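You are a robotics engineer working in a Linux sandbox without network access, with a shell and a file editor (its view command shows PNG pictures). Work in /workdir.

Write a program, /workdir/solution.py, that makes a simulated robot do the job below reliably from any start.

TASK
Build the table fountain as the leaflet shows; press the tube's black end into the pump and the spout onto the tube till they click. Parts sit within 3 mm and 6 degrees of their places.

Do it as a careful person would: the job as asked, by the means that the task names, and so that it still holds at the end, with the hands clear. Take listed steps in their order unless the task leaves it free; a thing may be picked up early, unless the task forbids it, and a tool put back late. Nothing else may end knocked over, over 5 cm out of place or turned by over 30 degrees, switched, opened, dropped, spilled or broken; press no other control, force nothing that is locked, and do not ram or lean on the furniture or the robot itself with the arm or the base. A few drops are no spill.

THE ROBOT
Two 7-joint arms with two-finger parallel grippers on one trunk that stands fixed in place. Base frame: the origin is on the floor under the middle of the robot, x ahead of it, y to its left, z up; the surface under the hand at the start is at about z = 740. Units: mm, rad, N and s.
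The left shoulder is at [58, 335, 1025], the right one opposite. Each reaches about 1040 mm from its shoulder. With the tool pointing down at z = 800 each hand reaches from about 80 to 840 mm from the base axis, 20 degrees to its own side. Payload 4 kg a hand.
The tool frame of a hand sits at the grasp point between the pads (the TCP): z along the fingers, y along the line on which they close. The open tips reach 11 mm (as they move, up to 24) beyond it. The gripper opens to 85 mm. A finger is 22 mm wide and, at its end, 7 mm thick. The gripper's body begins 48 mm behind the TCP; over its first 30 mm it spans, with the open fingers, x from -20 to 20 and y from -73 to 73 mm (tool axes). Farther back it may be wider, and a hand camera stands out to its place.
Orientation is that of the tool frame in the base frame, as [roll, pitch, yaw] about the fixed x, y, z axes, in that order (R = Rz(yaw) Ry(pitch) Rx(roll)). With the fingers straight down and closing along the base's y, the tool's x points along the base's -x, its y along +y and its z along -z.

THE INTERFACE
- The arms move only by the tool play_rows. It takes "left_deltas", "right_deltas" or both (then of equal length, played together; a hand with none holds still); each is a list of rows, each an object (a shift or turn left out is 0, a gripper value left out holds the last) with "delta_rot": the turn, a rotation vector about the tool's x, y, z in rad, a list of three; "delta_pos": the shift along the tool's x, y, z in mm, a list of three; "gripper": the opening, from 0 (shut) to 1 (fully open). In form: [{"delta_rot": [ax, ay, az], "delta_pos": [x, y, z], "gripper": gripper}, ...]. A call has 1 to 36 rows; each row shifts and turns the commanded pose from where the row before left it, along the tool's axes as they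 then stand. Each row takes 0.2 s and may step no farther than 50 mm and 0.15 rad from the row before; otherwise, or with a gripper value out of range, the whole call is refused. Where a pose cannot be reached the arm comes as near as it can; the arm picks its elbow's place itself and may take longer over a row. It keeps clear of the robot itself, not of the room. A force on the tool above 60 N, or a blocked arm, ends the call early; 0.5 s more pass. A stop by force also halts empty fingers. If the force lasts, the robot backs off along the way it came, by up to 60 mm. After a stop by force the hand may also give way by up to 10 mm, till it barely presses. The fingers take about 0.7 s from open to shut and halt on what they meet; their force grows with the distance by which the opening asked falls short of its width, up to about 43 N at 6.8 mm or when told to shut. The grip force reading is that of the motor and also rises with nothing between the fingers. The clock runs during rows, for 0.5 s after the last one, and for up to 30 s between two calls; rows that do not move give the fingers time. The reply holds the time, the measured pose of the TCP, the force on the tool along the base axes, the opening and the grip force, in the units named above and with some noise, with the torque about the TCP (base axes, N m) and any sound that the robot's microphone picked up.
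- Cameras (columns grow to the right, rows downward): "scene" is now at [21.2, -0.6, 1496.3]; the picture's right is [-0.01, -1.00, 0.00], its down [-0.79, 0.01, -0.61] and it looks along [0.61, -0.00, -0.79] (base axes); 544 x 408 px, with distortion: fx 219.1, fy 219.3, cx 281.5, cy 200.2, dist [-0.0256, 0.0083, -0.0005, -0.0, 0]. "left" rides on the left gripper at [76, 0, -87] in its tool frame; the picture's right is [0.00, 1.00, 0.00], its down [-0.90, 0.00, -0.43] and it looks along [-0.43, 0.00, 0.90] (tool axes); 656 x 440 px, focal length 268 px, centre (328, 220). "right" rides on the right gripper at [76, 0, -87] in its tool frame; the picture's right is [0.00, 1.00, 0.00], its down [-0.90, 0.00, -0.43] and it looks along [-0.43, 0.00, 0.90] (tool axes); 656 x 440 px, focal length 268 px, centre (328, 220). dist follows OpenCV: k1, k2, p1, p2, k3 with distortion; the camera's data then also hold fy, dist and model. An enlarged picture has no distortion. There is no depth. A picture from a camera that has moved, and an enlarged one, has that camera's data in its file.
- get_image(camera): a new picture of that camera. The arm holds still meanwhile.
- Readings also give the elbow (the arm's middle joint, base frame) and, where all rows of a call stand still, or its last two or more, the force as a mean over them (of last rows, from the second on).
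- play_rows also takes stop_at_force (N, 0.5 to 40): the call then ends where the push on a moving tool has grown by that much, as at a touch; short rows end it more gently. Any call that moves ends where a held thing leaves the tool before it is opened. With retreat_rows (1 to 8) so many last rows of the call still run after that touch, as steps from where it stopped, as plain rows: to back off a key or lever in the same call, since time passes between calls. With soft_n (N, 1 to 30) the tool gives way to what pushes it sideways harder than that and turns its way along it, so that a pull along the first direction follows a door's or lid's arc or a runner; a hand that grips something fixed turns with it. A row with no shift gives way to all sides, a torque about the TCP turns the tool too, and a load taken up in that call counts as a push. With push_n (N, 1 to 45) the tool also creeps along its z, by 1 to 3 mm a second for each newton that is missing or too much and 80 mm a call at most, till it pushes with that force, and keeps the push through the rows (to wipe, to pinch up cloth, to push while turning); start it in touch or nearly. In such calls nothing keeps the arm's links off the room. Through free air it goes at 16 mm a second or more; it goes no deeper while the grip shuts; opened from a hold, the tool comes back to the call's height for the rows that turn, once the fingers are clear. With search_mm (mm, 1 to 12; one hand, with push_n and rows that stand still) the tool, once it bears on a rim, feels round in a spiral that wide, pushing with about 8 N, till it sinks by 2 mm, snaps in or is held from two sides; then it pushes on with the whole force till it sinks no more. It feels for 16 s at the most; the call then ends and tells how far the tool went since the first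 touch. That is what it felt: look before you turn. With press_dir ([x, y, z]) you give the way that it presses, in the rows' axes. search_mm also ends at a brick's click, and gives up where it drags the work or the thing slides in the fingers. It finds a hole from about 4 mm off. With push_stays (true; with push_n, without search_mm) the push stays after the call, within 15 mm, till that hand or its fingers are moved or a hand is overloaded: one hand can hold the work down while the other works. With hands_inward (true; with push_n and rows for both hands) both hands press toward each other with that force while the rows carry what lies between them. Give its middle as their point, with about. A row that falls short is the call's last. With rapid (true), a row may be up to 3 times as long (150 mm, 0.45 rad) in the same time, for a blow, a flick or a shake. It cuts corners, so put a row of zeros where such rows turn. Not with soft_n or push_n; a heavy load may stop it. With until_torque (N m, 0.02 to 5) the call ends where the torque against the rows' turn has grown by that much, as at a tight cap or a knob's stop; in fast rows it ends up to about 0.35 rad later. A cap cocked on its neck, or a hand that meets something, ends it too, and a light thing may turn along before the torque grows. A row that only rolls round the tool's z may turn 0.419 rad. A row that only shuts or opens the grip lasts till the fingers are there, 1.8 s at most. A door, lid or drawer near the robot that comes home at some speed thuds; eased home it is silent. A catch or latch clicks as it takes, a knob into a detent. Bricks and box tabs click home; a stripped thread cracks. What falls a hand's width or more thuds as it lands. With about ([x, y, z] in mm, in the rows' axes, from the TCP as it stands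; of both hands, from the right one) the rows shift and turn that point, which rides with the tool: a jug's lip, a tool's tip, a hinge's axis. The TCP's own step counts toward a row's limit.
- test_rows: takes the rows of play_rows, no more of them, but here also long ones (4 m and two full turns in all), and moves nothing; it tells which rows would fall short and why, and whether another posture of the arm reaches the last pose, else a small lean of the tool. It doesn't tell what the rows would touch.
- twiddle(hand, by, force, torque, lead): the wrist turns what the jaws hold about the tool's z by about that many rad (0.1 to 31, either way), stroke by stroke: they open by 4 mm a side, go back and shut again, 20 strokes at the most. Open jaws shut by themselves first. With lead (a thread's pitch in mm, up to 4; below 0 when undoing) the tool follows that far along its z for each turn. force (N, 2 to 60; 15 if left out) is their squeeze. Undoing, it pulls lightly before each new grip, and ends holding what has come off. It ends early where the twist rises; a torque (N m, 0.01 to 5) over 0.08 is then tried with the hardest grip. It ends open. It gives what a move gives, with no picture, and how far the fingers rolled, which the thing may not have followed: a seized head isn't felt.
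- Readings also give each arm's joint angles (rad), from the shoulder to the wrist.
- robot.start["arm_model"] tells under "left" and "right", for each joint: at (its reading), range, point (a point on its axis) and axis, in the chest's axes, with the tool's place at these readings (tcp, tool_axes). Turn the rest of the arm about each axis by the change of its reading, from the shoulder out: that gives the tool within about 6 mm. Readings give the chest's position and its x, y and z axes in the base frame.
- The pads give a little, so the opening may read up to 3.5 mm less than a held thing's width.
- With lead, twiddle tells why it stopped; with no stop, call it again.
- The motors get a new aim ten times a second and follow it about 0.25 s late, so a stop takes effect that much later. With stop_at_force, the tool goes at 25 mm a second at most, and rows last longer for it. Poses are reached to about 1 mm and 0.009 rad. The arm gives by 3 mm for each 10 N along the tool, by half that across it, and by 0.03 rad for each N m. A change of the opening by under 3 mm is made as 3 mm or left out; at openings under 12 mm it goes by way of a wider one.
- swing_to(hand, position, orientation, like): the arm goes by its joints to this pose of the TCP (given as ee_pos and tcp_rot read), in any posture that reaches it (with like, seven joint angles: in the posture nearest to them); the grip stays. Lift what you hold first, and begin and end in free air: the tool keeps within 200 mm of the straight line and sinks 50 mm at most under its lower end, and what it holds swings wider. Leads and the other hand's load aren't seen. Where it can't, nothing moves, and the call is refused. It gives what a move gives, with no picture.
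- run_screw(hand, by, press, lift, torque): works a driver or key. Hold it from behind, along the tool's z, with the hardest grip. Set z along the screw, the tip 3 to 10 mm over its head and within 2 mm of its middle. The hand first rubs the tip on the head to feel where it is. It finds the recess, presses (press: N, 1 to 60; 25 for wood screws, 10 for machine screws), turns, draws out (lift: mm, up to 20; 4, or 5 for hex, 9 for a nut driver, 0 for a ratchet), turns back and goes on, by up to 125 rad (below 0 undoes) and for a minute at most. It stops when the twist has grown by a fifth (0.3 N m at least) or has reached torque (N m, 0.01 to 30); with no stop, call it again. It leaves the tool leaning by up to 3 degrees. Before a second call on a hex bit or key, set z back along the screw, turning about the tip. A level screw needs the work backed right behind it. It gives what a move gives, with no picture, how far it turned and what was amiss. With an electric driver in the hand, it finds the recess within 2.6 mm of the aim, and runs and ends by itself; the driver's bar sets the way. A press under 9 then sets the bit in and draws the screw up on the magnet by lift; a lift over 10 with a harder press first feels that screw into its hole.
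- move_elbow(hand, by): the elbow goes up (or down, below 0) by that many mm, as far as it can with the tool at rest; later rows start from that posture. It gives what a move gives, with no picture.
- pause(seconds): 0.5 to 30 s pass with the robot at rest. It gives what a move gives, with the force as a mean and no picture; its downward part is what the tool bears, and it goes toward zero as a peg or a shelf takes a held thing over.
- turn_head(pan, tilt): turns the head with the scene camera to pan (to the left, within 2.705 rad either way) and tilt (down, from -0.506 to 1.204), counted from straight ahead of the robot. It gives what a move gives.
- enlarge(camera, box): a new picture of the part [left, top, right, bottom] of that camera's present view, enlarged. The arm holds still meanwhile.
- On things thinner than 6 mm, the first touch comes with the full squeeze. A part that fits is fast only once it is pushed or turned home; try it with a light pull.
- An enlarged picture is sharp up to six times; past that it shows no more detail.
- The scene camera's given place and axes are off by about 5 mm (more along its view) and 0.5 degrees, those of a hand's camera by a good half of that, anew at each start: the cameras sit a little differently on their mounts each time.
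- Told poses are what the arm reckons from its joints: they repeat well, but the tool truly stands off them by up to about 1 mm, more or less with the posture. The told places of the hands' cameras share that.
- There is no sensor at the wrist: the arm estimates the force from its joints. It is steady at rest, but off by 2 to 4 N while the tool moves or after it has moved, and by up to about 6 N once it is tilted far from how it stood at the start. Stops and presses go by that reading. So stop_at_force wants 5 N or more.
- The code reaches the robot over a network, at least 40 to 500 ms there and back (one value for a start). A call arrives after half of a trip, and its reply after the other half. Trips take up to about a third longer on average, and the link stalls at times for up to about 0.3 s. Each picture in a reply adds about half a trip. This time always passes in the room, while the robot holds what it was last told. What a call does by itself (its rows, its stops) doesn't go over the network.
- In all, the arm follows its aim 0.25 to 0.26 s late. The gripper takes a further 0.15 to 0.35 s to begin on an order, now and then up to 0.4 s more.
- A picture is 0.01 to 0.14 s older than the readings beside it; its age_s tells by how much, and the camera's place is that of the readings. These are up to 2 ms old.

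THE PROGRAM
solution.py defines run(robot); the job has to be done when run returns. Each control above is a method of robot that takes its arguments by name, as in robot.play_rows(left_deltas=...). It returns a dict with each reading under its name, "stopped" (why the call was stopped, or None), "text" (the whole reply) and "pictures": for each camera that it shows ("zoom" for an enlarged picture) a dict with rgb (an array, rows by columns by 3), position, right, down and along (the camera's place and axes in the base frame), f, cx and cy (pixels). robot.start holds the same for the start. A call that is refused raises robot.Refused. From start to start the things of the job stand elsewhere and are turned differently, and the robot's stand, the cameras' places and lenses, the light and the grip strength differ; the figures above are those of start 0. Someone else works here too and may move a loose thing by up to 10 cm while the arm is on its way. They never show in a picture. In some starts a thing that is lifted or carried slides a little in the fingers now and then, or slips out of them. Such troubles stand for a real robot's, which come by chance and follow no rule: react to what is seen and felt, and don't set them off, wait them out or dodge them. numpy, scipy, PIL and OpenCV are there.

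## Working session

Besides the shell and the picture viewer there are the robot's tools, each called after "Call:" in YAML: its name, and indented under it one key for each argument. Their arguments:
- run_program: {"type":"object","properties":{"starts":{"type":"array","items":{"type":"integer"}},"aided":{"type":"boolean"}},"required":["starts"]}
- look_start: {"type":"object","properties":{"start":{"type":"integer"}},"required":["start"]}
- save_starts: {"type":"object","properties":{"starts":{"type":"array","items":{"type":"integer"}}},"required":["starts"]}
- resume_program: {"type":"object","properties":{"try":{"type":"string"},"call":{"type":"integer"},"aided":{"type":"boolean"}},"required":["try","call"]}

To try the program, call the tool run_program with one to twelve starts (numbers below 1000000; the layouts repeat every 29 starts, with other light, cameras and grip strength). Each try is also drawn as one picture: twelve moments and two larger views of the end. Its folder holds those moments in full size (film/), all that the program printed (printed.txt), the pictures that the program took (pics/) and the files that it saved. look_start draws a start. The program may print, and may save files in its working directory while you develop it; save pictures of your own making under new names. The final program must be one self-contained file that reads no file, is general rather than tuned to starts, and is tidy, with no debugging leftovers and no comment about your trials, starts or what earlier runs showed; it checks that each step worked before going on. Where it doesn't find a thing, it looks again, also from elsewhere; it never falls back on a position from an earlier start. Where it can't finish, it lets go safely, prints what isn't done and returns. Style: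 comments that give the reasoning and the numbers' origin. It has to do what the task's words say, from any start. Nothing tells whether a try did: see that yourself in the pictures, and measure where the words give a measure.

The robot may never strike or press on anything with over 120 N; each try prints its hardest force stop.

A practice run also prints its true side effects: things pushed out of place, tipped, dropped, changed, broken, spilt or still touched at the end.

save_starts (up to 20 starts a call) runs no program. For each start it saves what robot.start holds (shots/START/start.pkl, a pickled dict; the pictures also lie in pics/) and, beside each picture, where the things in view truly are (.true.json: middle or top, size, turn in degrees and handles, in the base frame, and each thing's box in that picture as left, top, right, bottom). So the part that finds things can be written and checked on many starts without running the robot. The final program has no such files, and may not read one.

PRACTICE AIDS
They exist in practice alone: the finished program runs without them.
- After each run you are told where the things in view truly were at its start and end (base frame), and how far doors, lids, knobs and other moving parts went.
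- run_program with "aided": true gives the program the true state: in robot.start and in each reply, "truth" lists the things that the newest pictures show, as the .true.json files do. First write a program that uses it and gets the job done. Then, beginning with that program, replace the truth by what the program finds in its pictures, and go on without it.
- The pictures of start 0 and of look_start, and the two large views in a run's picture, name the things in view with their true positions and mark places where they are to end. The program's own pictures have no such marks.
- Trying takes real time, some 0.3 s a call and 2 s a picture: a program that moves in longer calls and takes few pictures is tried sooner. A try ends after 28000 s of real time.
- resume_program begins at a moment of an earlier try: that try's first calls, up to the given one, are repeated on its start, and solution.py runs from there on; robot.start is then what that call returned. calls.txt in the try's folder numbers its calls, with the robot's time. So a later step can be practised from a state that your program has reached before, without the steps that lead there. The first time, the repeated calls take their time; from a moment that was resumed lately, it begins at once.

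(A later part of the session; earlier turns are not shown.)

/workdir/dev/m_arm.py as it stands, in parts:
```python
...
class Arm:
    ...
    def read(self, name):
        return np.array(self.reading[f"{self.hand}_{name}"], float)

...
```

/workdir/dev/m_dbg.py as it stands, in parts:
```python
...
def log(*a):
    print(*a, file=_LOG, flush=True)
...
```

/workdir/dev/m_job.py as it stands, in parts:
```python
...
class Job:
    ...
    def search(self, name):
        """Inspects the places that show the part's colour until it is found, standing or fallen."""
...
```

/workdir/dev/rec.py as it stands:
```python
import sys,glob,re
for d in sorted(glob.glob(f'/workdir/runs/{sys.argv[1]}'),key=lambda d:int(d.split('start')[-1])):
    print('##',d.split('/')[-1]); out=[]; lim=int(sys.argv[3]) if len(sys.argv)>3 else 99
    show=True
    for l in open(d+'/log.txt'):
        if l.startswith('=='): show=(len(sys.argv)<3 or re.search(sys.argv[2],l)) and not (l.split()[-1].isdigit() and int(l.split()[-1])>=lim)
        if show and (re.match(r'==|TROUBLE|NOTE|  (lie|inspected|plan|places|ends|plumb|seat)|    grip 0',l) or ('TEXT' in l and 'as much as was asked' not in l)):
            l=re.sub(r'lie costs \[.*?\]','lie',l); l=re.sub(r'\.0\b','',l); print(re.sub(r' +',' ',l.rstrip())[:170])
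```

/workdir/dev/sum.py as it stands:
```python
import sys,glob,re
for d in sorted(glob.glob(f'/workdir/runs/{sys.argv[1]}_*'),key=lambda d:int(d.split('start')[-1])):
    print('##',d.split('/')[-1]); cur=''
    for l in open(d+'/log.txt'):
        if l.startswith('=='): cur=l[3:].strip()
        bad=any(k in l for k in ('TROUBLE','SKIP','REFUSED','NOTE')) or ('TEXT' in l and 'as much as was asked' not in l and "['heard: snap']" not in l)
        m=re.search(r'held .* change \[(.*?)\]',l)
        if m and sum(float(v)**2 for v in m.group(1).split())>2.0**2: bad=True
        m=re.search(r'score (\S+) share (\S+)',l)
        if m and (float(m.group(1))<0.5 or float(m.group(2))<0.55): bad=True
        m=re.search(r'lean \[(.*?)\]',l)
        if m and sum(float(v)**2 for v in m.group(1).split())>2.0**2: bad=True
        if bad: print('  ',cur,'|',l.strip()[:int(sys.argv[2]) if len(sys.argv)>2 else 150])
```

Call:
run_program:
  starts: [3,4,7,11,12,15]
  aided: true

```text
start 3: the program ran to its end; ended at 716 s after 458 calls; force stops 0; side effects: ft bead brown on the floor; picture: runs/019_start3/film.png
truly, at the start (base frame, mm): cordless fountain pump middle [473.0, -82.0, 761.0], turned -100.0 degrees; pump cover middle [651.0, 128.0, 774.0], turned -70.0 degrees; large fountain dish middle [600.0, -377.0, 753.0], turned -88.0 degrees; white glazed bead middle [735.0, 167.0, 752.0], turned 1.0 degrees; middle fountain dish middle [770.0, -297.0, 753.0], turned -73.0 degrees; brown glazed bead middle [721.0, 308.0, 752.0], turned 149.0 degrees; small fountain dish middle [867.0, 228.0, 753.0], turned -19.0 degrees; blue glazed bead middle [523.0, 151.0, 752.0], turned -114.0 degrees; brass riser tube middle [743.0, 232.0, 847.0], turned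 98.0 degrees; bud spout middle [422.0, -227.0, 758.0], turned -121.0 degrees; tube block middle [743.0, 232.0, 757.0], turned -82.0 degrees; fountain basin middle [680.0, -80.0, 765.0], turned -90.0 degrees
truly, at the end (base frame, mm): cordless fountain pump middle [681.0, -79.0, 770.0], turned -109.0 degrees; pump cover middle [681.0, -80.0, 783.0], turned -91.0 degrees; large fountain dish middle [682.0, -79.0, 830.0], turned -29.0 degrees; white glazed bead middle [681.0, -80.0, 855.0], turned 31.0 degrees; middle fountain dish middle [681.0, -79.0, 880.0], turned -44.0 degrees; brown glazed bead middle [759.0, 340.0, 16.0], turned -48.0 degrees; small fountain dish middle [867.0, 228.0, 753.0], turned -19.0 degrees; blue glazed bead middle [523.0, 151.0, 752.0], turned -114.0 degrees; brass riser tube middle [681.0, -79.0, 880.0], turned 73.0 degrees; bud spout middle [422.0, -227.0, 758.0], turned -121.0 degrees; middle mould piece middle [620.0, -558.0, 779.0], turned 80.0 degrees; keyed mould end middle [581.0, -651.0, 779.0], turned -80.0 degrees
truly, parts that move: door lever turns from 0 (shut) to 40 (open) degrees: -0 at the start, -0 to -0 on the way, -0 at the end
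brown bead: it was not found
brown bead: it was not found
brown bead: it was not found
brown bead: it was not found
brown bead: it was not found
brown bead: it was not found
brown bead: it was not found
brown bead: it was not found
Not built in: brown bead, small dish, blue bead, spout.

start 4: the program ran to its end; ended at 1001 s after 567 calls; force stops 0; side effects: none; picture: runs/019_start4/film.png
truly, at the start (base frame, mm): cordless fountain pump middle [548.0, 245.0, 761.0], turned 82.0 degrees; pump cover middle [446.0, 27.0, 774.0], turned 115.0 degrees; large fountain dish middle [568.0, -261.0, 753.0], turned 8.0 degrees; white glazed bead middle [579.0, 343.0, 752.0], turned 9.0 degrees; middle fountain dish middle [731.0, -178.0, 753.0], turned -87.0 degrees; brown glazed bead middle [469.0, 179.0, 752.0], turned -17.0 degrees; small fountain dish middle [690.0, 188.0, 753.0], turned -92.0 degrees; blue glazed bead middle [499.0, 315.0, 752.0], turned -83.0 degrees; brass riser tube middle [694.0, 314.0, 847.0], turned 110.0 degrees; bud spout middle [494.0, -136.0, 758.0], turned -76.0 degrees; tube block middle [694.0, 314.0, 757.0], turned -70.0 degrees; middle mould piece middle [570.0, -458.0, 779.0], turned 80.0 degrees; fountain basin middle [630.0, 20.0, 765.0], turned -90.0 degrees; keyed mould end middle [530.0, -552.0, 779.0], turned -80.0 degrees
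truly, at the end (base frame, mm): cordless fountain pump middle [630.0, 21.0, 770.0], turned 63.0 degrees; pump cover middle [630.0, 20.0, 783.0], turned 54.0 degrees; large fountain dish middle [630.0, 21.0, 830.0], turned -15.0 degrees; white glazed bead middle [630.0, 20.0, 855.0], turned 10.0 degrees; middle fountain dish middle [631.0, 20.0, 880.0], turned -80.0 degrees; brown glazed bead middle [630.0, 20.0, 905.0], turned -63.0 degrees; small fountain dish middle [631.0, 21.0, 930.0], turned -77.0 degrees; blue glazed bead middle [630.0, 20.0, 955.0], turned 156.0 degrees; brass riser tube middle [630.0, 21.0, 880.0], turned 55.0 degrees; bud spout middle [630.0, 21.0, 988.0], turned -43.0 degrees; keyed mould end middle [530.0, -552.0, 779.0], turned -80.0 degrees; middle mould piece middle [570.0, -458.0, 779.0], turned 80.0 degrees; slip funnel middle [525.0, -675.0, 769.0], turned -90.0 degrees; socketed mould end middle [650.0, -545.0, 779.0], turned -102.0 degrees; slip funnel middle [525.0, -721.0, 769.0], turned -90.0 degrees
small dish: stopped in row 6 (left hand): the held thing left the tool; the commanded pose is now the measured one
The fountain is built.

start 7: the program ran to its end; ended at 908 s after 546 calls; force stops 0; side effects: none; picture: runs/019_start7/film.png
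truly, at the start (base frame, mm): cordless fountain pump middle [483.0, 162.0, 761.0], turned 5.0 degrees; pump cover middle [571.0, 441.0, 774.0], turned -18.0 degrees; large fountain dish middle [480.0, -170.0, 753.0], turned -79.0 degrees; white glazed bead middle [528.0, 229.0, 752.0], turned -17.0 degrees; middle fountain dish middle [737.0, -135.0, 753.0], turned -80.0 degrees; brown glazed bead middle [592.0, 228.0, 752.0], turned -68.0 degrees; small fountain dish middle [778.0, 228.0, 753.0], turned -96.0 degrees; blue glazed bead middle [888.0, 371.0, 752.0], turned 110.0 degrees; brass riser tube middle [711.0, 325.0, 847.0], turned 91.0 degrees; bud spout middle [477.0, 1.0, 758.0], turned -166.0 degrees; fountain basin middle [680.0, 70.0, 765.0], turned -90.0 degrees; tube block middle [711.0, 325.0, 757.0], turned -89.0 degrees; middle mould piece middle [620.0, -408.0, 779.0], turned 80.0 degrees
truly, at the end (base frame, mm): cordless fountain pump middle [680.0, 70.0, 770.0], turned 4.0 degrees; pump cover middle [681.0, 70.0, 783.0], turned -48.0 degrees; large fountain dish middle [681.0, 69.0, 830.0], turned -18.0 degrees; white glazed bead middle [681.0, 70.0, 855.0], turned 136.0 degrees; middle fountain dish middle [680.0, 71.0, 880.0], turned -68.0 degrees; brown glazed bead middle [681.0, 70.0, 905.0], turned -149.0 degrees; small fountain dish middle [680.0, 70.0, 930.0], turned -79.0 degrees; blue glazed bead middle [680.0, 71.0, 955.0], turned 64.0 degrees; brass riser tube middle [680.0, 70.0, 880.0], turned 78.0 degrees; bud spout middle [680.0, 70.0, 988.0], turned -28.0 degrees; keyed mould end middle [580.0, -502.0, 779.0], turned -80.0 degrees; middle mould piece middle [620.0, -408.0, 779.0], turned 80.0 degrees; slip funnel middle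 [575.0, -625.0, 769.0], turned -90.0 degrees; slip funnel middle [575.0, -671.0, 769.0], turned -90.0 degrees; socketed mould end middle [700.0, -495.0, 779.0], turned -102.0 degrees
truly, parts that move: door lever turns from 0 (shut) to 40 (open) degrees: -0 at the start, -0 to -0 on the way, -0 at the end
large dish: stopped in row 5 (right hand): the held thing left the tool; the commanded pose is now the measured one
blue bead: no grasp is clear
The fountain is built.

start 11: the program ran to its end; ended at 892 s after 538 calls; force stops 0; side effects: none; picture: runs/019_start11/film.png
truly, at the start (base frame, mm): cordless fountain pump middle [367.0, 72.0, 761.0], turned -13.0 degrees; pump cover middle [587.0, 51.0, 774.0], turned -90.0 degrees; large fountain dish middle [518.0, -438.0, 753.0], turned 63.0 degrees; white glazed bead middle [505.0, 44.0, 752.0], turned 68.0 degrees; middle fountain dish middle [696.0, -374.0, 753.0], turned -72.0 degrees; brown glazed bead middle [545.0, 127.0, 752.0], turned -104.0 degrees; small fountain dish middle [442.0, 211.0, 753.0], turned -172.0 degrees; blue glazed bead middle [597.0, 277.0, 752.0], turned 129.0 degrees; brass riser tube middle [676.0, 139.0, 847.0], turned 86.0 degrees; bud spout middle [443.0, -184.0, 758.0], turned 173.0 degrees; tube block middle [676.0, 138.0, 757.0], turned -94.0 degrees; fountain basin middle [630.0, -130.0, 765.0], turned -90.0 degrees; middle mould piece middle [571.0, -608.0, 779.0], turned 80.0 degrees
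truly, at the end (base frame, mm): cordless fountain pump middle [631.0, -130.0, 770.0], turned -34.0 degrees; pump cover middle [631.0, -129.0, 783.0], turned -165.0 degrees; large fountain dish middle [632.0, -131.0, 830.0], turned 50.0 degrees; white glazed bead middle [632.0, -130.0, 855.0], turned 28.0 degrees; middle fountain dish middle [631.0, -130.0, 880.0], turned -21.0 degrees; brown glazed bead middle [632.0, -130.0, 905.0], turned -89.0 degrees; small fountain dish middle [630.0, -130.0, 930.0], turned 150.0 degrees; blue glazed bead middle [631.0, -130.0, 955.0], turned 69.0 degrees; brass riser tube middle [631.0, -130.0, 880.0], turned 66.0 degrees; bud spout middle [631.0, -130.0, 988.0], turned -153.0 degrees; middle mould piece middle [571.0, -608.0, 779.0], turned 80.0 degrees; keyed mould end middle [531.0, -701.0, 779.0], turned -80.0 degrees
cover: the grip is not as wide as the part
The fountain is built.

start 12: the program ran to its end; ended at 804 s after 506 calls; force stops 0; side effects: none; picture: runs/019_start12/film.png
truly, at the start (base frame, mm): cordless fountain pump middle [405.0, 156.0, 761.0], turned -47.0 degrees; pump cover middle [698.0, 402.0, 774.0], turned 144.0 degrees; large fountain dish middle [577.0, -286.0, 753.0], turned -60.0 degrees; white glazed bead middle [491.0, 100.0, 752.0], turned 31.0 degrees; middle fountain dish middle [747.0, -157.0, 753.0], turned -89.0 degrees; brown glazed bead middle [477.0, 38.0, 752.0], turned -104.0 degrees; small fountain dish middle [781.0, 208.0, 753.0], turned -104.0 degrees; blue glazed bead middle [503.0, 279.0, 752.0], turned 122.0 degrees; brass riser tube middle [668.0, 236.0, 847.0], turned 116.0 degrees; bud spout middle [710.0, -288.0, 758.0], turned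 1.0 degrees; fountain basin middle [680.0, 20.0, 765.0], turned -90.0 degrees; middle mould piece middle [620.0, -458.0, 779.0], turned 80.0 degrees; tube block middle [668.0, 236.0, 757.0], turned -64.0 degrees
truly, at the end (base frame, mm): cordless fountain pump middle [680.0, 20.0, 770.0], turned -87.0 degrees; pump cover middle [680.0, 21.0, 783.0], turned 161.0 degrees; large fountain dish middle [681.0, 20.0, 830.0], turned -84.0 degrees; white glazed bead middle [680.0, 20.0, 855.0], turned -3.0 degrees; middle fountain dish middle [681.0, 20.0, 880.0], turned -83.0 degrees; brown glazed bead middle [680.0, 20.0, 905.0], turned -165.0 degrees; small fountain dish middle [681.0, 20.0, 930.0], turned -70.0 degrees; blue glazed bead middle [680.0, 20.0, 955.0], turned -179.0 degrees; brass riser tube middle [680.0, 20.0, 880.0], turned 101.0 degrees; bud spout middle [680.0, 20.0, 988.0], turned 54.0 degrees; keyed mould end middle [580.0, -552.0, 779.0], turned -80.0 degrees; middle mould piece middle [620.0, -458.0, 779.0], turned 80.0 degrees; slip funnel middle [575.0, -675.0, 769.0], turned -90.0 degrees; socketed mould end middle [700.0, -545.0, 779.0], turned -102.0 degrees
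small dish: it does not stand where it seemed to
The fountain is built.

start 15: the program ran to its end; ended at 891 s after 521 calls; force stops 0; side effects: none; picture: runs/019_start15/film.png
truly, at the start (base frame, mm): cordless fountain pump middle [450.0, 58.0, 761.0], turned 72.0 degrees; pump cover middle [733.0, 339.0, 774.0], turned 40.0 degrees; large fountain dish middle [553.0, -265.0, 753.0], turned -88.0 degrees; white glazed bead middle [577.0, 257.0, 752.0], turned -71.0 degrees; middle fountain dish middle [716.0, -227.0, 753.0], turned -88.0 degrees; brown glazed bead middle [459.0, 207.0, 752.0], turned -110.0 degrees; small fountain dish middle [750.0, 120.0, 753.0], turned -90.0 degrees; blue glazed bead middle [351.0, 179.0, 752.0], turned -42.0 degrees; brass riser tube middle [709.0, 224.0, 847.0], turned 79.0 degrees; bud spout middle [352.0, -86.0, 758.0], turned 166.0 degrees; fountain basin middle [630.0, -30.0, 765.0], turned -90.0 degrees
truly, at the end (base frame, mm): cordless fountain pump middle [630.0, -29.0, 770.0], turned 75.0 degrees; pump cover middle [630.0, -30.0, 783.0], turned 36.0 degrees; large fountain dish middle [630.0, -28.0, 830.0], turned -129.0 degrees; white glazed bead middle [630.0, -29.0, 855.0], turned -137.0 degrees; middle fountain dish middle [630.0, -30.0, 880.0], turned -40.0 degrees; brown glazed bead middle [631.0, -30.0, 905.0], turned -92.0 degrees; small fountain dish middle [630.0, -28.0, 930.0], turned -145.0 degrees; blue glazed bead middle [630.0, -29.0, 955.0], turned -73.0 degrees; brass riser tube middle [630.0, -29.0, 880.0], turned 32.0 degrees; bud spout middle [630.0, -29.0, 988.0], turned 155.0 degrees; middle mould piece middle [570.0, -508.0, 779.0], turned 80.0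 degrees; keyed mould end middle [531.0, -601.0, 779.0], turned -80.0 degrees; socketed mould end middle [650.0, -595.0, 779.0], turned -102.0 degrees; slip funnel middle [525.0, -725.0, 769.0], turned -90.0 degrees
truly, parts that move: door lever turns from 0 (shut) to 40 (open) degrees: -0 at the start, -0 to -0 on the way, -0 at the end
middle dish: it does not stand where it seemed to
The fountain is built.
```

```bash
cd /workdir && cat > dev/offs.py <<'E'
import glob,re,sys,numpy as np,json,collections
names=['pump','tube','cover','large dish','white bead','middle dish','brown bead','small dish','blue bead','spout']
for d in sorted(glob.glob(f'/workdir/runs/{sys.argv[1]}')):
    t=open(d+'/log.txt').read()
    m=re.findall(r'ring \[(.*?)\] TRUE \[(.*?)\]',t)
    f=re.search(r'FINAL.*',t)
    if not m or not f: continue
    b=np.array([float(v) for v in m[-1][1].split(',')])
    est=[np.array([float(v) for v in k[0].split()])-b for k in m]
    o=[np.array([float(v) for v in k.split(',')])-b for k in re.findall(r'TRUE \[(.*?)\]',f.group(0))]
    print(d.split('/')[-1].ljust(12),'est',np.round(est[-2:],1).tolist(),' '.join(f'{x:.0f},{y:.0f}'.rjust(6) for x,y in o))
E
python3 dev/offs.py '01[2-7]*'; python3 dev/sum.py 019 | grep -v "NOTE tipped" | head -70
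```

```text
014_start0   est [[0.1, 0.4], [-0.2, 0.6]]    0,1    0,1    1,1   -1,0 -195,-185 26,-215 227,250 68,159 -106,393 -266,0
014_start11  est [[-0.7, 0.2], [-0.9, 1.1]] -52,-45 46,269 -43,181 -112,-308 -125,174 66,-244 -85,257 -188,341 -33,407 -187,-54
014_start15  est [[0.5, 0.6], [1.4, 0.2]]    0,1 -219,-205 103,369 -77,-235 -53,287 86,-197 -171,237 120,150 -279,209 -278,-56
014_start2   est [[-0.1, 0.3], [-1.2, 0.8]]    0,1    0,1   -1,1   -1,0 -257,292 95,-194 -75,160  6,162 -232,196 -194,4
014_start4   est [[0.9, 0.3], [0.5, 0.4]]   6,62 64,294 -184,7 -62,-281 -51,323 101,-198 -161,159 60,168 -131,295 -136,-156
014_start7   est [[-0.9, -0.1], [-1.3, 0.3]]    0,1 -251,53 -109,371 -200,-240 -152,159 57,-205 -88,158 98,158 208,301 -203,-69
015_start1   est [[0.8, 0.5], [0.5, -0.8]]    0,1 -96,142 12,183 -81,-328 125,431 94,-226 -187,304 120,150 -212,76 -210,-22
015_start12  est [[-0.2, -0.7], [0.4, -0.1]]    0,0    0,0   -1,0    1,0    0,0    0,0    0,0   1,-1   1,-1    0,0
015_start17  est [[0.8, 0.9], [0.2, 0.6]]    1,0    1,0    1,1    0,1    0,1    0,1   0,-1    0,0    0,1 -255,-319
015_start3   est [[-0.1, 0.5], [-0.2, 1.3]]    0,0    0,0    0,1   0,-1    1,0    0,1    0,1    0,0    0,0    0,0
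015_start5   est [[-0.0, 0.9], [-0.2, 0.6]]    1,1    1,1    0,1    1,1    0,1    0,0    0,0    1,0    0,0    0,1
015_start8   est [[0.8, 0.6], [0.7, 0.6]]    0,1 -164,230 -68,285 -81,-285 184,269 105,-175 -264,176 67,170 107,402 140,-281
016_start1   est [[0.9, 0.4], [0.2, -0.7]]    0,0 174,267 12,183 -81,-328 125,431 94,-226 -150,239 120,150 -212,76 -210,-22
016_start10  est [[-0.0, 0.4], [-0.3, 0.6]]    1,1 116,228 -80,257 -140,-320 -188,152 89,-206 130,319 120,150 -42,384 -236,-142
016_start13  est [[-1.1, 0.7], [0.1, 0.8]]    0,0 180,249 -41,212 -51,-238 -293,127 95,-186 -185,232 95,159 -46,305 -229,-114
016_start18  est [[-0.2, 0.0], [-1.1, 1.2]]    1,0 100,243 169,269 -152,-212 -112,264 28,-239 96,394 88,169 -177,198 -157,27
016_start8   est [[0.6, 0.6], [0.5, 0.5]]   0,-1 214,247 -68,285 -81,-285 184,269 105,-175 -264,176 67,170 107,402 140,-281
016_start9   est [[-0.4, -0.6], [0.2, -0.1]]    1,1 177,250 -44,226 -103,-286 71,368 90,-204 -38,338 228,295 -192,354 -232,49
017_start1   est [[0.8, 0.5], [0.5, -0.9]]    0,0    0,0    0,1   -1,1   0,-1    1,0 -198,106 120,150 -212,75 -210,-22
017_start10  est [[0.0, 0.6], [-0.2, 0.6]]    1,0    1,0    2,0    2,0    2,0    2,0    2,0    2,0    2,0    1,0
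017_start13  est [[-0.9, 0.7], [0.1, 1.0]]    1,0    1,0   1,-1    0,1    0,0    0,1    0,0    0,0    0,0    1,0
017_start18  est [[-0.1, -0.2], [-1.0, 1.3]]    1,0    1,0    1,0    0,0    1,0    0,1    1,0    1,0 -367,230 -157,27
017_start8   est [[0.8, 0.6], [0.7, 0.4]]    1,0    1,0   1,-1    1,0    0,0    0,0    1,0    1,0    1,0    1,0
017_start9   est [[-0.0, -0.6], [0.2, 0.1]]   0,-1   0,-1   0,-2    0,0    1,0   0,-1   1,-1   0,-1   0,-1   0,-1
## 019_start3
   tipping cover | TEXT ['heard: thud']
   tipping large dish | TEXT ['heard: thud']
   tipping white bead | TEXT ['heard: thud']
   white bead 0 | lean [1.47 1.62]
   tipping middle dish | TEXT ['heard: thud']
   tipping brown bead | TEXT ['heard: thud, thud']
   brown bead 0 | TROUBLE it was not found TRUE [759.0, 340.0] z [0.0, 31.0] tilt 90
   brown bead 1 | TROUBLE it was not found TRUE [759.0, 340.0] z [0.0, 31.0] tilt 90
   brown bead 2 | TROUBLE it was not found TRUE [759.0, 340.0] z [0.0, 31.0] tilt 90
   brown bead 3 | TROUBLE it was not found TRUE [759.0, 340.0] z [0.0, 31.0] tilt 90
   brown bead 4 | TROUBLE it was not found TRUE [759.0, 340.0] z [0.0, 31.0] tilt 90
   brown bead 5 | TROUBLE it was not found TRUE [759.0, 340.0] z [0.0, 31.0] tilt 90
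   brown bead 6 | TROUBLE it was not found TRUE [759.0, 340.0] z [0.0, 31.0] tilt 90
   brown bead 7 | TROUBLE it was not found TRUE [759.0, 340.0] z [0.0, 31.0] tilt 90
## 019_start4
   tipping cover | TEXT ['heard: thud']
   tipping large dish | TEXT ['heard: thud']
   tipping white bead | TEXT ['heard: thud']
   tipping middle dish | TEXT ['heard: thud']
   tipping brown bead | TEXT ['heard: thud']
   brown bead 0 | sight#62 brown bead score 0.34 share 0.42 [312.07  71.6  764.  ] dz -6.6 TRUE [313.0, 76.0] z [733.0, 780.0] tilt 58
   brown bead 0 | NOTE shifted
   small dish 0 | TEXT ['heard: thud', 'stopped in row 6 (left hand): the held thing left the tool; the commanded pose is now the measured one']
   small dish 0 | TROUBLE stopped in row 6 (left hand): the held thing left the tool; the commanded pose is now the measured one TRUE [684.0, 168.0] z [740.0, 766.0] ti
   tipping blue bead | TEXT ['heard: thud']
   blue bead 0 | sight#85 blue bead score 0.35 share 0.57 [384.5  236.04 764.  ] dz -11.3 TRUE [381.0, 240.0] z [733.0, 778.0] tilt 90
   blue bead 0 | NOTE shifted
   tipping spout | TEXT ['heard: thud']
## 019_start7
   tipping cover | TEXT ['heard: thud']
   large dish 0 | TEXT ['stopped in row 5 (right hand): the held thing left the tool; the commanded pose is now the measured one']
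   large dish 0 | TROUBLE stopped in row 5 (right hand): the held thing left the tool; the commanded pose is now the measured one TRUE [475.0, -164.0] z [740.0, 766.0] 
   tipping white bead | TEXT ['heard: thud']
   tipping middle dish | TEXT ['heard: thud']
   tipping brown bead | TEXT ['heard: thud']
   tipping small dish | TEXT ['heard: thud']
   tipping blue bead | TEXT ['heard: thud']
   blue bead 0 | sight#84 blue bead score 0.32 share 0.43 [761.82 298.78 764.  ] dz 6.4 TRUE [765.0, 305.0] z [737.0, 776.0] tilt 122
   blue bead 0 | TROUBLE no grasp is clear TRUE [765.0, 305.0] z [737.0, 776.0] tilt 122
   blue bead 1 | sight#85 blue bead score 0.31 share 0.40 [761.98 298.6  764.  ] dz 10.3 TRUE [765.0, 305.0] z [737.0, 776.0] tilt 122
   blue bead 1 | NOTE shifted
   tipping spout | TEXT ['heard: thud']
## 019_start11
   tipping cover | TEXT ['heard: thud']
   cover 0 | NOTE shifted
   cover 1 | TROUBLE the grip is not as wide as the part TRUE [368.0, -4.0] z [708.0, 833.0] tilt 122
   tipping large dish | TEXT ['heard: thud']
   tipping white bead | TEXT ['heard: thud']
   tipping middle dish | TEXT ['heard: thud']
   middle dish 0 | lean [ 1.77 -0.98]
   tipping brown bead | TEXT ['heard: thud']
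   tipping small dish | TEXT ['heard: thud']
   tipping blue bead | TEXT ['heard: thud']
   tipping spout | TEXT ['heard: thud']
## 019_start12
   tipping cover | TEXT ['heard: thud']
   tipping white bead | TEXT ['heard: thud']
   tipping middle dish | TEXT ['heard: thud']
   tipping small dish | TEXT ['heard: thud']
   small dish 0 | sight#72 small dish score 0.28 share 0.40 [770.58 190.59 766.  ] dz -1.2 TRUE [775.0, 152.0] z [740.0, 766.0] tilt 0
   small dish 0 | TROUBLE it does not stand where it seemed to TRUE [775.0, 152.0] z [740.0, 766.0] tilt 0
   tipping blue bead | TEXT ['heard: thud']
   tipping spout | TEXT ['heard: thud']
## 019_start15
   tipping white bead | TEXT ['heard: thud']
   white bead 0 | lean [-1.37  1.72]
   tipping middle dish | TEXT ['heard: thud']
   middle dish 0 | sight#53 middle dish score 0.29 share 0.35 [ 709.11 -221.85  766.  ] dz 0.9 TRUE [695.0, -275.0] z [740.0, 766.0] tilt 0
   middle dish 0 | TROUBLE it does not stand where it seemed to TRUE [695.0, -275.0] z [740.0, 766.0] tilt 0
```

```bash
cd /workdir && python3 dev/rec.py '019_start11' '== cover' 3 | cut -c1-170;  python3 dev/rec.py '019_start7' '== blue bead' 3 | cut -c1-170; awk '/^== large dish 0/,/^== white/' runs/019_start11/log.txt | grep -v find | cut -c1-150 | tail -22
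```

```text
## 019_start11
== cover 0
 places [[494, 115], [943, 39], [939, -140]] TRUE [493, 116] z [708, 833] tilt 122
 lie 3 share 1.00 lean 121 az 140 off -1.3 mid [493.98 115.32 772.32]
 inspected [493.51 114.88 740. ] TRUE [493, 116] z [708, 833] tilt 122
 plan left az 140 tilt -15 end [373. -4. 782.] [-178. -15.] slack 24 clear 23 cost 21.8
 grip 0 71.1 38.4 F [ 0. -0.4 1.5]
NOTE shifted
== cover 1
 places [[367, -3], [943, 39], [939, -140]] TRUE [368, -4] z [708, 833] tilt 122
 lie 3 share 0.97 lean 121 az 182 off -3.1 mid [369.16 -4.24 770.68]
 inspected [367.36 -2.58 740. ] TRUE [368, -4] z [708, 833] tilt 122
 plan right az 182 tilt -35 end [ 685. -542. 780.] [-59. 62.] slack 24 clear 30 cost 4
 grip 0 0 30.5 F [ 2. -1.1 0.6]
TROUBLE the grip is not as wide as the part TRUE [368, -4] z [708, 833] tilt 122
== cover 2
 places [[404, 80], [943, 39], [939, -140]] TRUE [418, 80] z [740, 808] tilt 0
 lie 3 share 0.99 lean 1 az 5 off -3.7 mid [417.75 79.14 770.93]
 inspected [403.91 79.86 740. ] TRUE [418, 80] z [740, 808] tilt 0
 plan right az 59 tilt 52 end [ 618. -128. 827.] [-5. 52.] slack 20 clear 30 cost 2
 grip 0 28.6 38.7 F [2.5 0.2 2.6]
 seat -0.1 TRUE [561, -71] z [1006, 1074] tilt 0
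## 019_start7
== blue bead 0
 places [[773, 307]] TRUE [765, 305] z [737, 776] tilt 122
 lie 3 share 1.00 lean 59 az -6 off -0.2 mid [764.59 303.92 756.3 ]
 inspected [773.24 307.19 740. ] TRUE [765, 305] z [737, 776] tilt 122
TROUBLE no grasp is clear TRUE [765, 305] z [737, 776] tilt 122
== blue bead 1
 places [[773, 307]] TRUE [765, 305] z [737, 776] tilt 122
 lie 3 share 1.00 lean 59 az -6 off -0.1 mid [764.66 303.4 756.41]
 inspected [773.13 307.19 740. ] TRUE [765, 305] z [737, 776] tilt 122
 plan left az -6 tilt 15 end [ 552. -124. 761.] [-43. 62.] slack 14 clear 3 cost 13.5
 grip 0 32.9 37.9 F [-0.3 0.3 0.6]
NOTE shifted
== blue bead 2
 places [[555, -132]] TRUE [558, -131] z [740, 764] tilt 180
 lie 3 share 1.00 lean 58 az 266 off -1.5 mid [ 557.66 -131.59 755.05]
 inspected [ 555.02 -131.56 740. ] TRUE [558, -131] z [740, 764] tilt 180
 plan right az 22 tilt 35 end [672. 66. 972.] [33. 35.] slack 20 clear 30 cost 1.8
 grip 0 31.9 39.2 F [ 0.3 -0.3 1.4]
 seat 0.2 TRUE [627, 88] z [1005, 1030] tilt 180
  seat 1.1 TRUE [522.0, -127.0] z [1004.0, 1032.0] tilt 0
    grip 48 48.3 0.1 F [1.8 0.5 0.2]
    r go [ 591.2 -169.9 1080. ] [45. 52.] err [-0.8 -0.1  0.2] F [3.2 2.3 0.6] w 48.3 t 418.2 q [ 0.1  0.2  0.2  1.9 -1.2  0.7  1.7]
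== tipping white bead
    r go [ 420. -480. 1120.] [-15.  30.] err [-0.5  0.5 -0.7] F [2.3 1.7 0.9] w 48.3 t 421.1 q [-0.3 -0.2  0.2  1.9 -0.1  0.9  0.2]
  plan right az 40 tilt 52 end [ 619. -133.  869.] [20. 52.] slack 20 clear 9 cost 1.9
    r go [491.6  34.9 816.4] [40. 52.] err [ 0.3 -1.1 -2.7] F [ 2.5  1.1 -2.3] w 52.4 t 427.8 q [ 1.1  0.8  0.5  2.3  0.3 -0.9 -0.5]
  sight#40 white bead score 0.66 share 0.93 [499.71  41.73 764.  ] dz -0.5 TRUE [501.0, 41.0] z [740.0, 764.0] tilt 0
    r go [491.3  34.6 816.4] [40. 52.] err [0.3 0.3 1.3] F [ 1.5  1.3 -3. ] w 52.4 t 428.8 q [ 1.1  0.8  0.5  2.3  0.3 -0.9 -0.5]
  sight#41 white bead score 0.58 share 0.97 [499.35  41.79 764.  ] dz -1.0 TRUE [501.0, 41.0] z [740.0, 764.0] tilt 0
    r go [491.3  34.6 766.4] [40. 52.] err [-0.7 -0.1  0.1] F [ 1.7  2.4 -0.4] w 52.4 t 431.5 q [ 1.   1.   0.5  2.3  0.2 -1.  -0.5]
    grip 0 32.3 38.6 F [ 1.7  1.  -0.5]
  sight#42 white bead score 0.71 share 1.00 [499.4   43.03 764.  ] dz 0.6 TRUE [501.0, 42.0] z [741.0, 765.0] tilt 0
  held change [-0.44  1.19  0.57] tcp [491.   34.5 766.5]
    r go [ 491.    34.5 1080. ] [41. 52.] err [-0.6 -0.2 -0.3] F [ 2.7  0.  -2.1] w 32.3 t 435.8 q [ 0.4  0.2 -0.4  2.   0.6  0.1 -0.6]
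    r go [490.7  37.9 876.4] [40. 38.] err [-0.7  1.   1.2] F [-0.1  1.7 -1.7] w 32.3 t 438.2 q [ 0.9  0.5  0.2  2.1  0.7 -0.2 -0.8]
    TEXT ['heard: thud']
    grip 85 85.3 0.1 F [ 1.4  0.  -1.3]
    r go [ 490.7   38.4 1080. ] [40. 38.] err [-1.7  0.7  1. ] F [ 2.1  1.8 -1.1] w 85.3 t 441.8 q [ 0.2  0.3 -0.6  1.7  0.4  0.6 -0.3]
    r go [ 420. -480. 1120.] [-15.  30.] err [-1.4 -0.7 -2. ] F [ 2.4  1.8 -0.2] w 85.3 t 445.7 q [-0.4 -0.2  0.1  1.9 -0.1  0.9  0.3]
NOTE tipped white bead drop TRUE [433.0, -85.0] z [740.0, 764.0] tilt 180
== white bead 0
```

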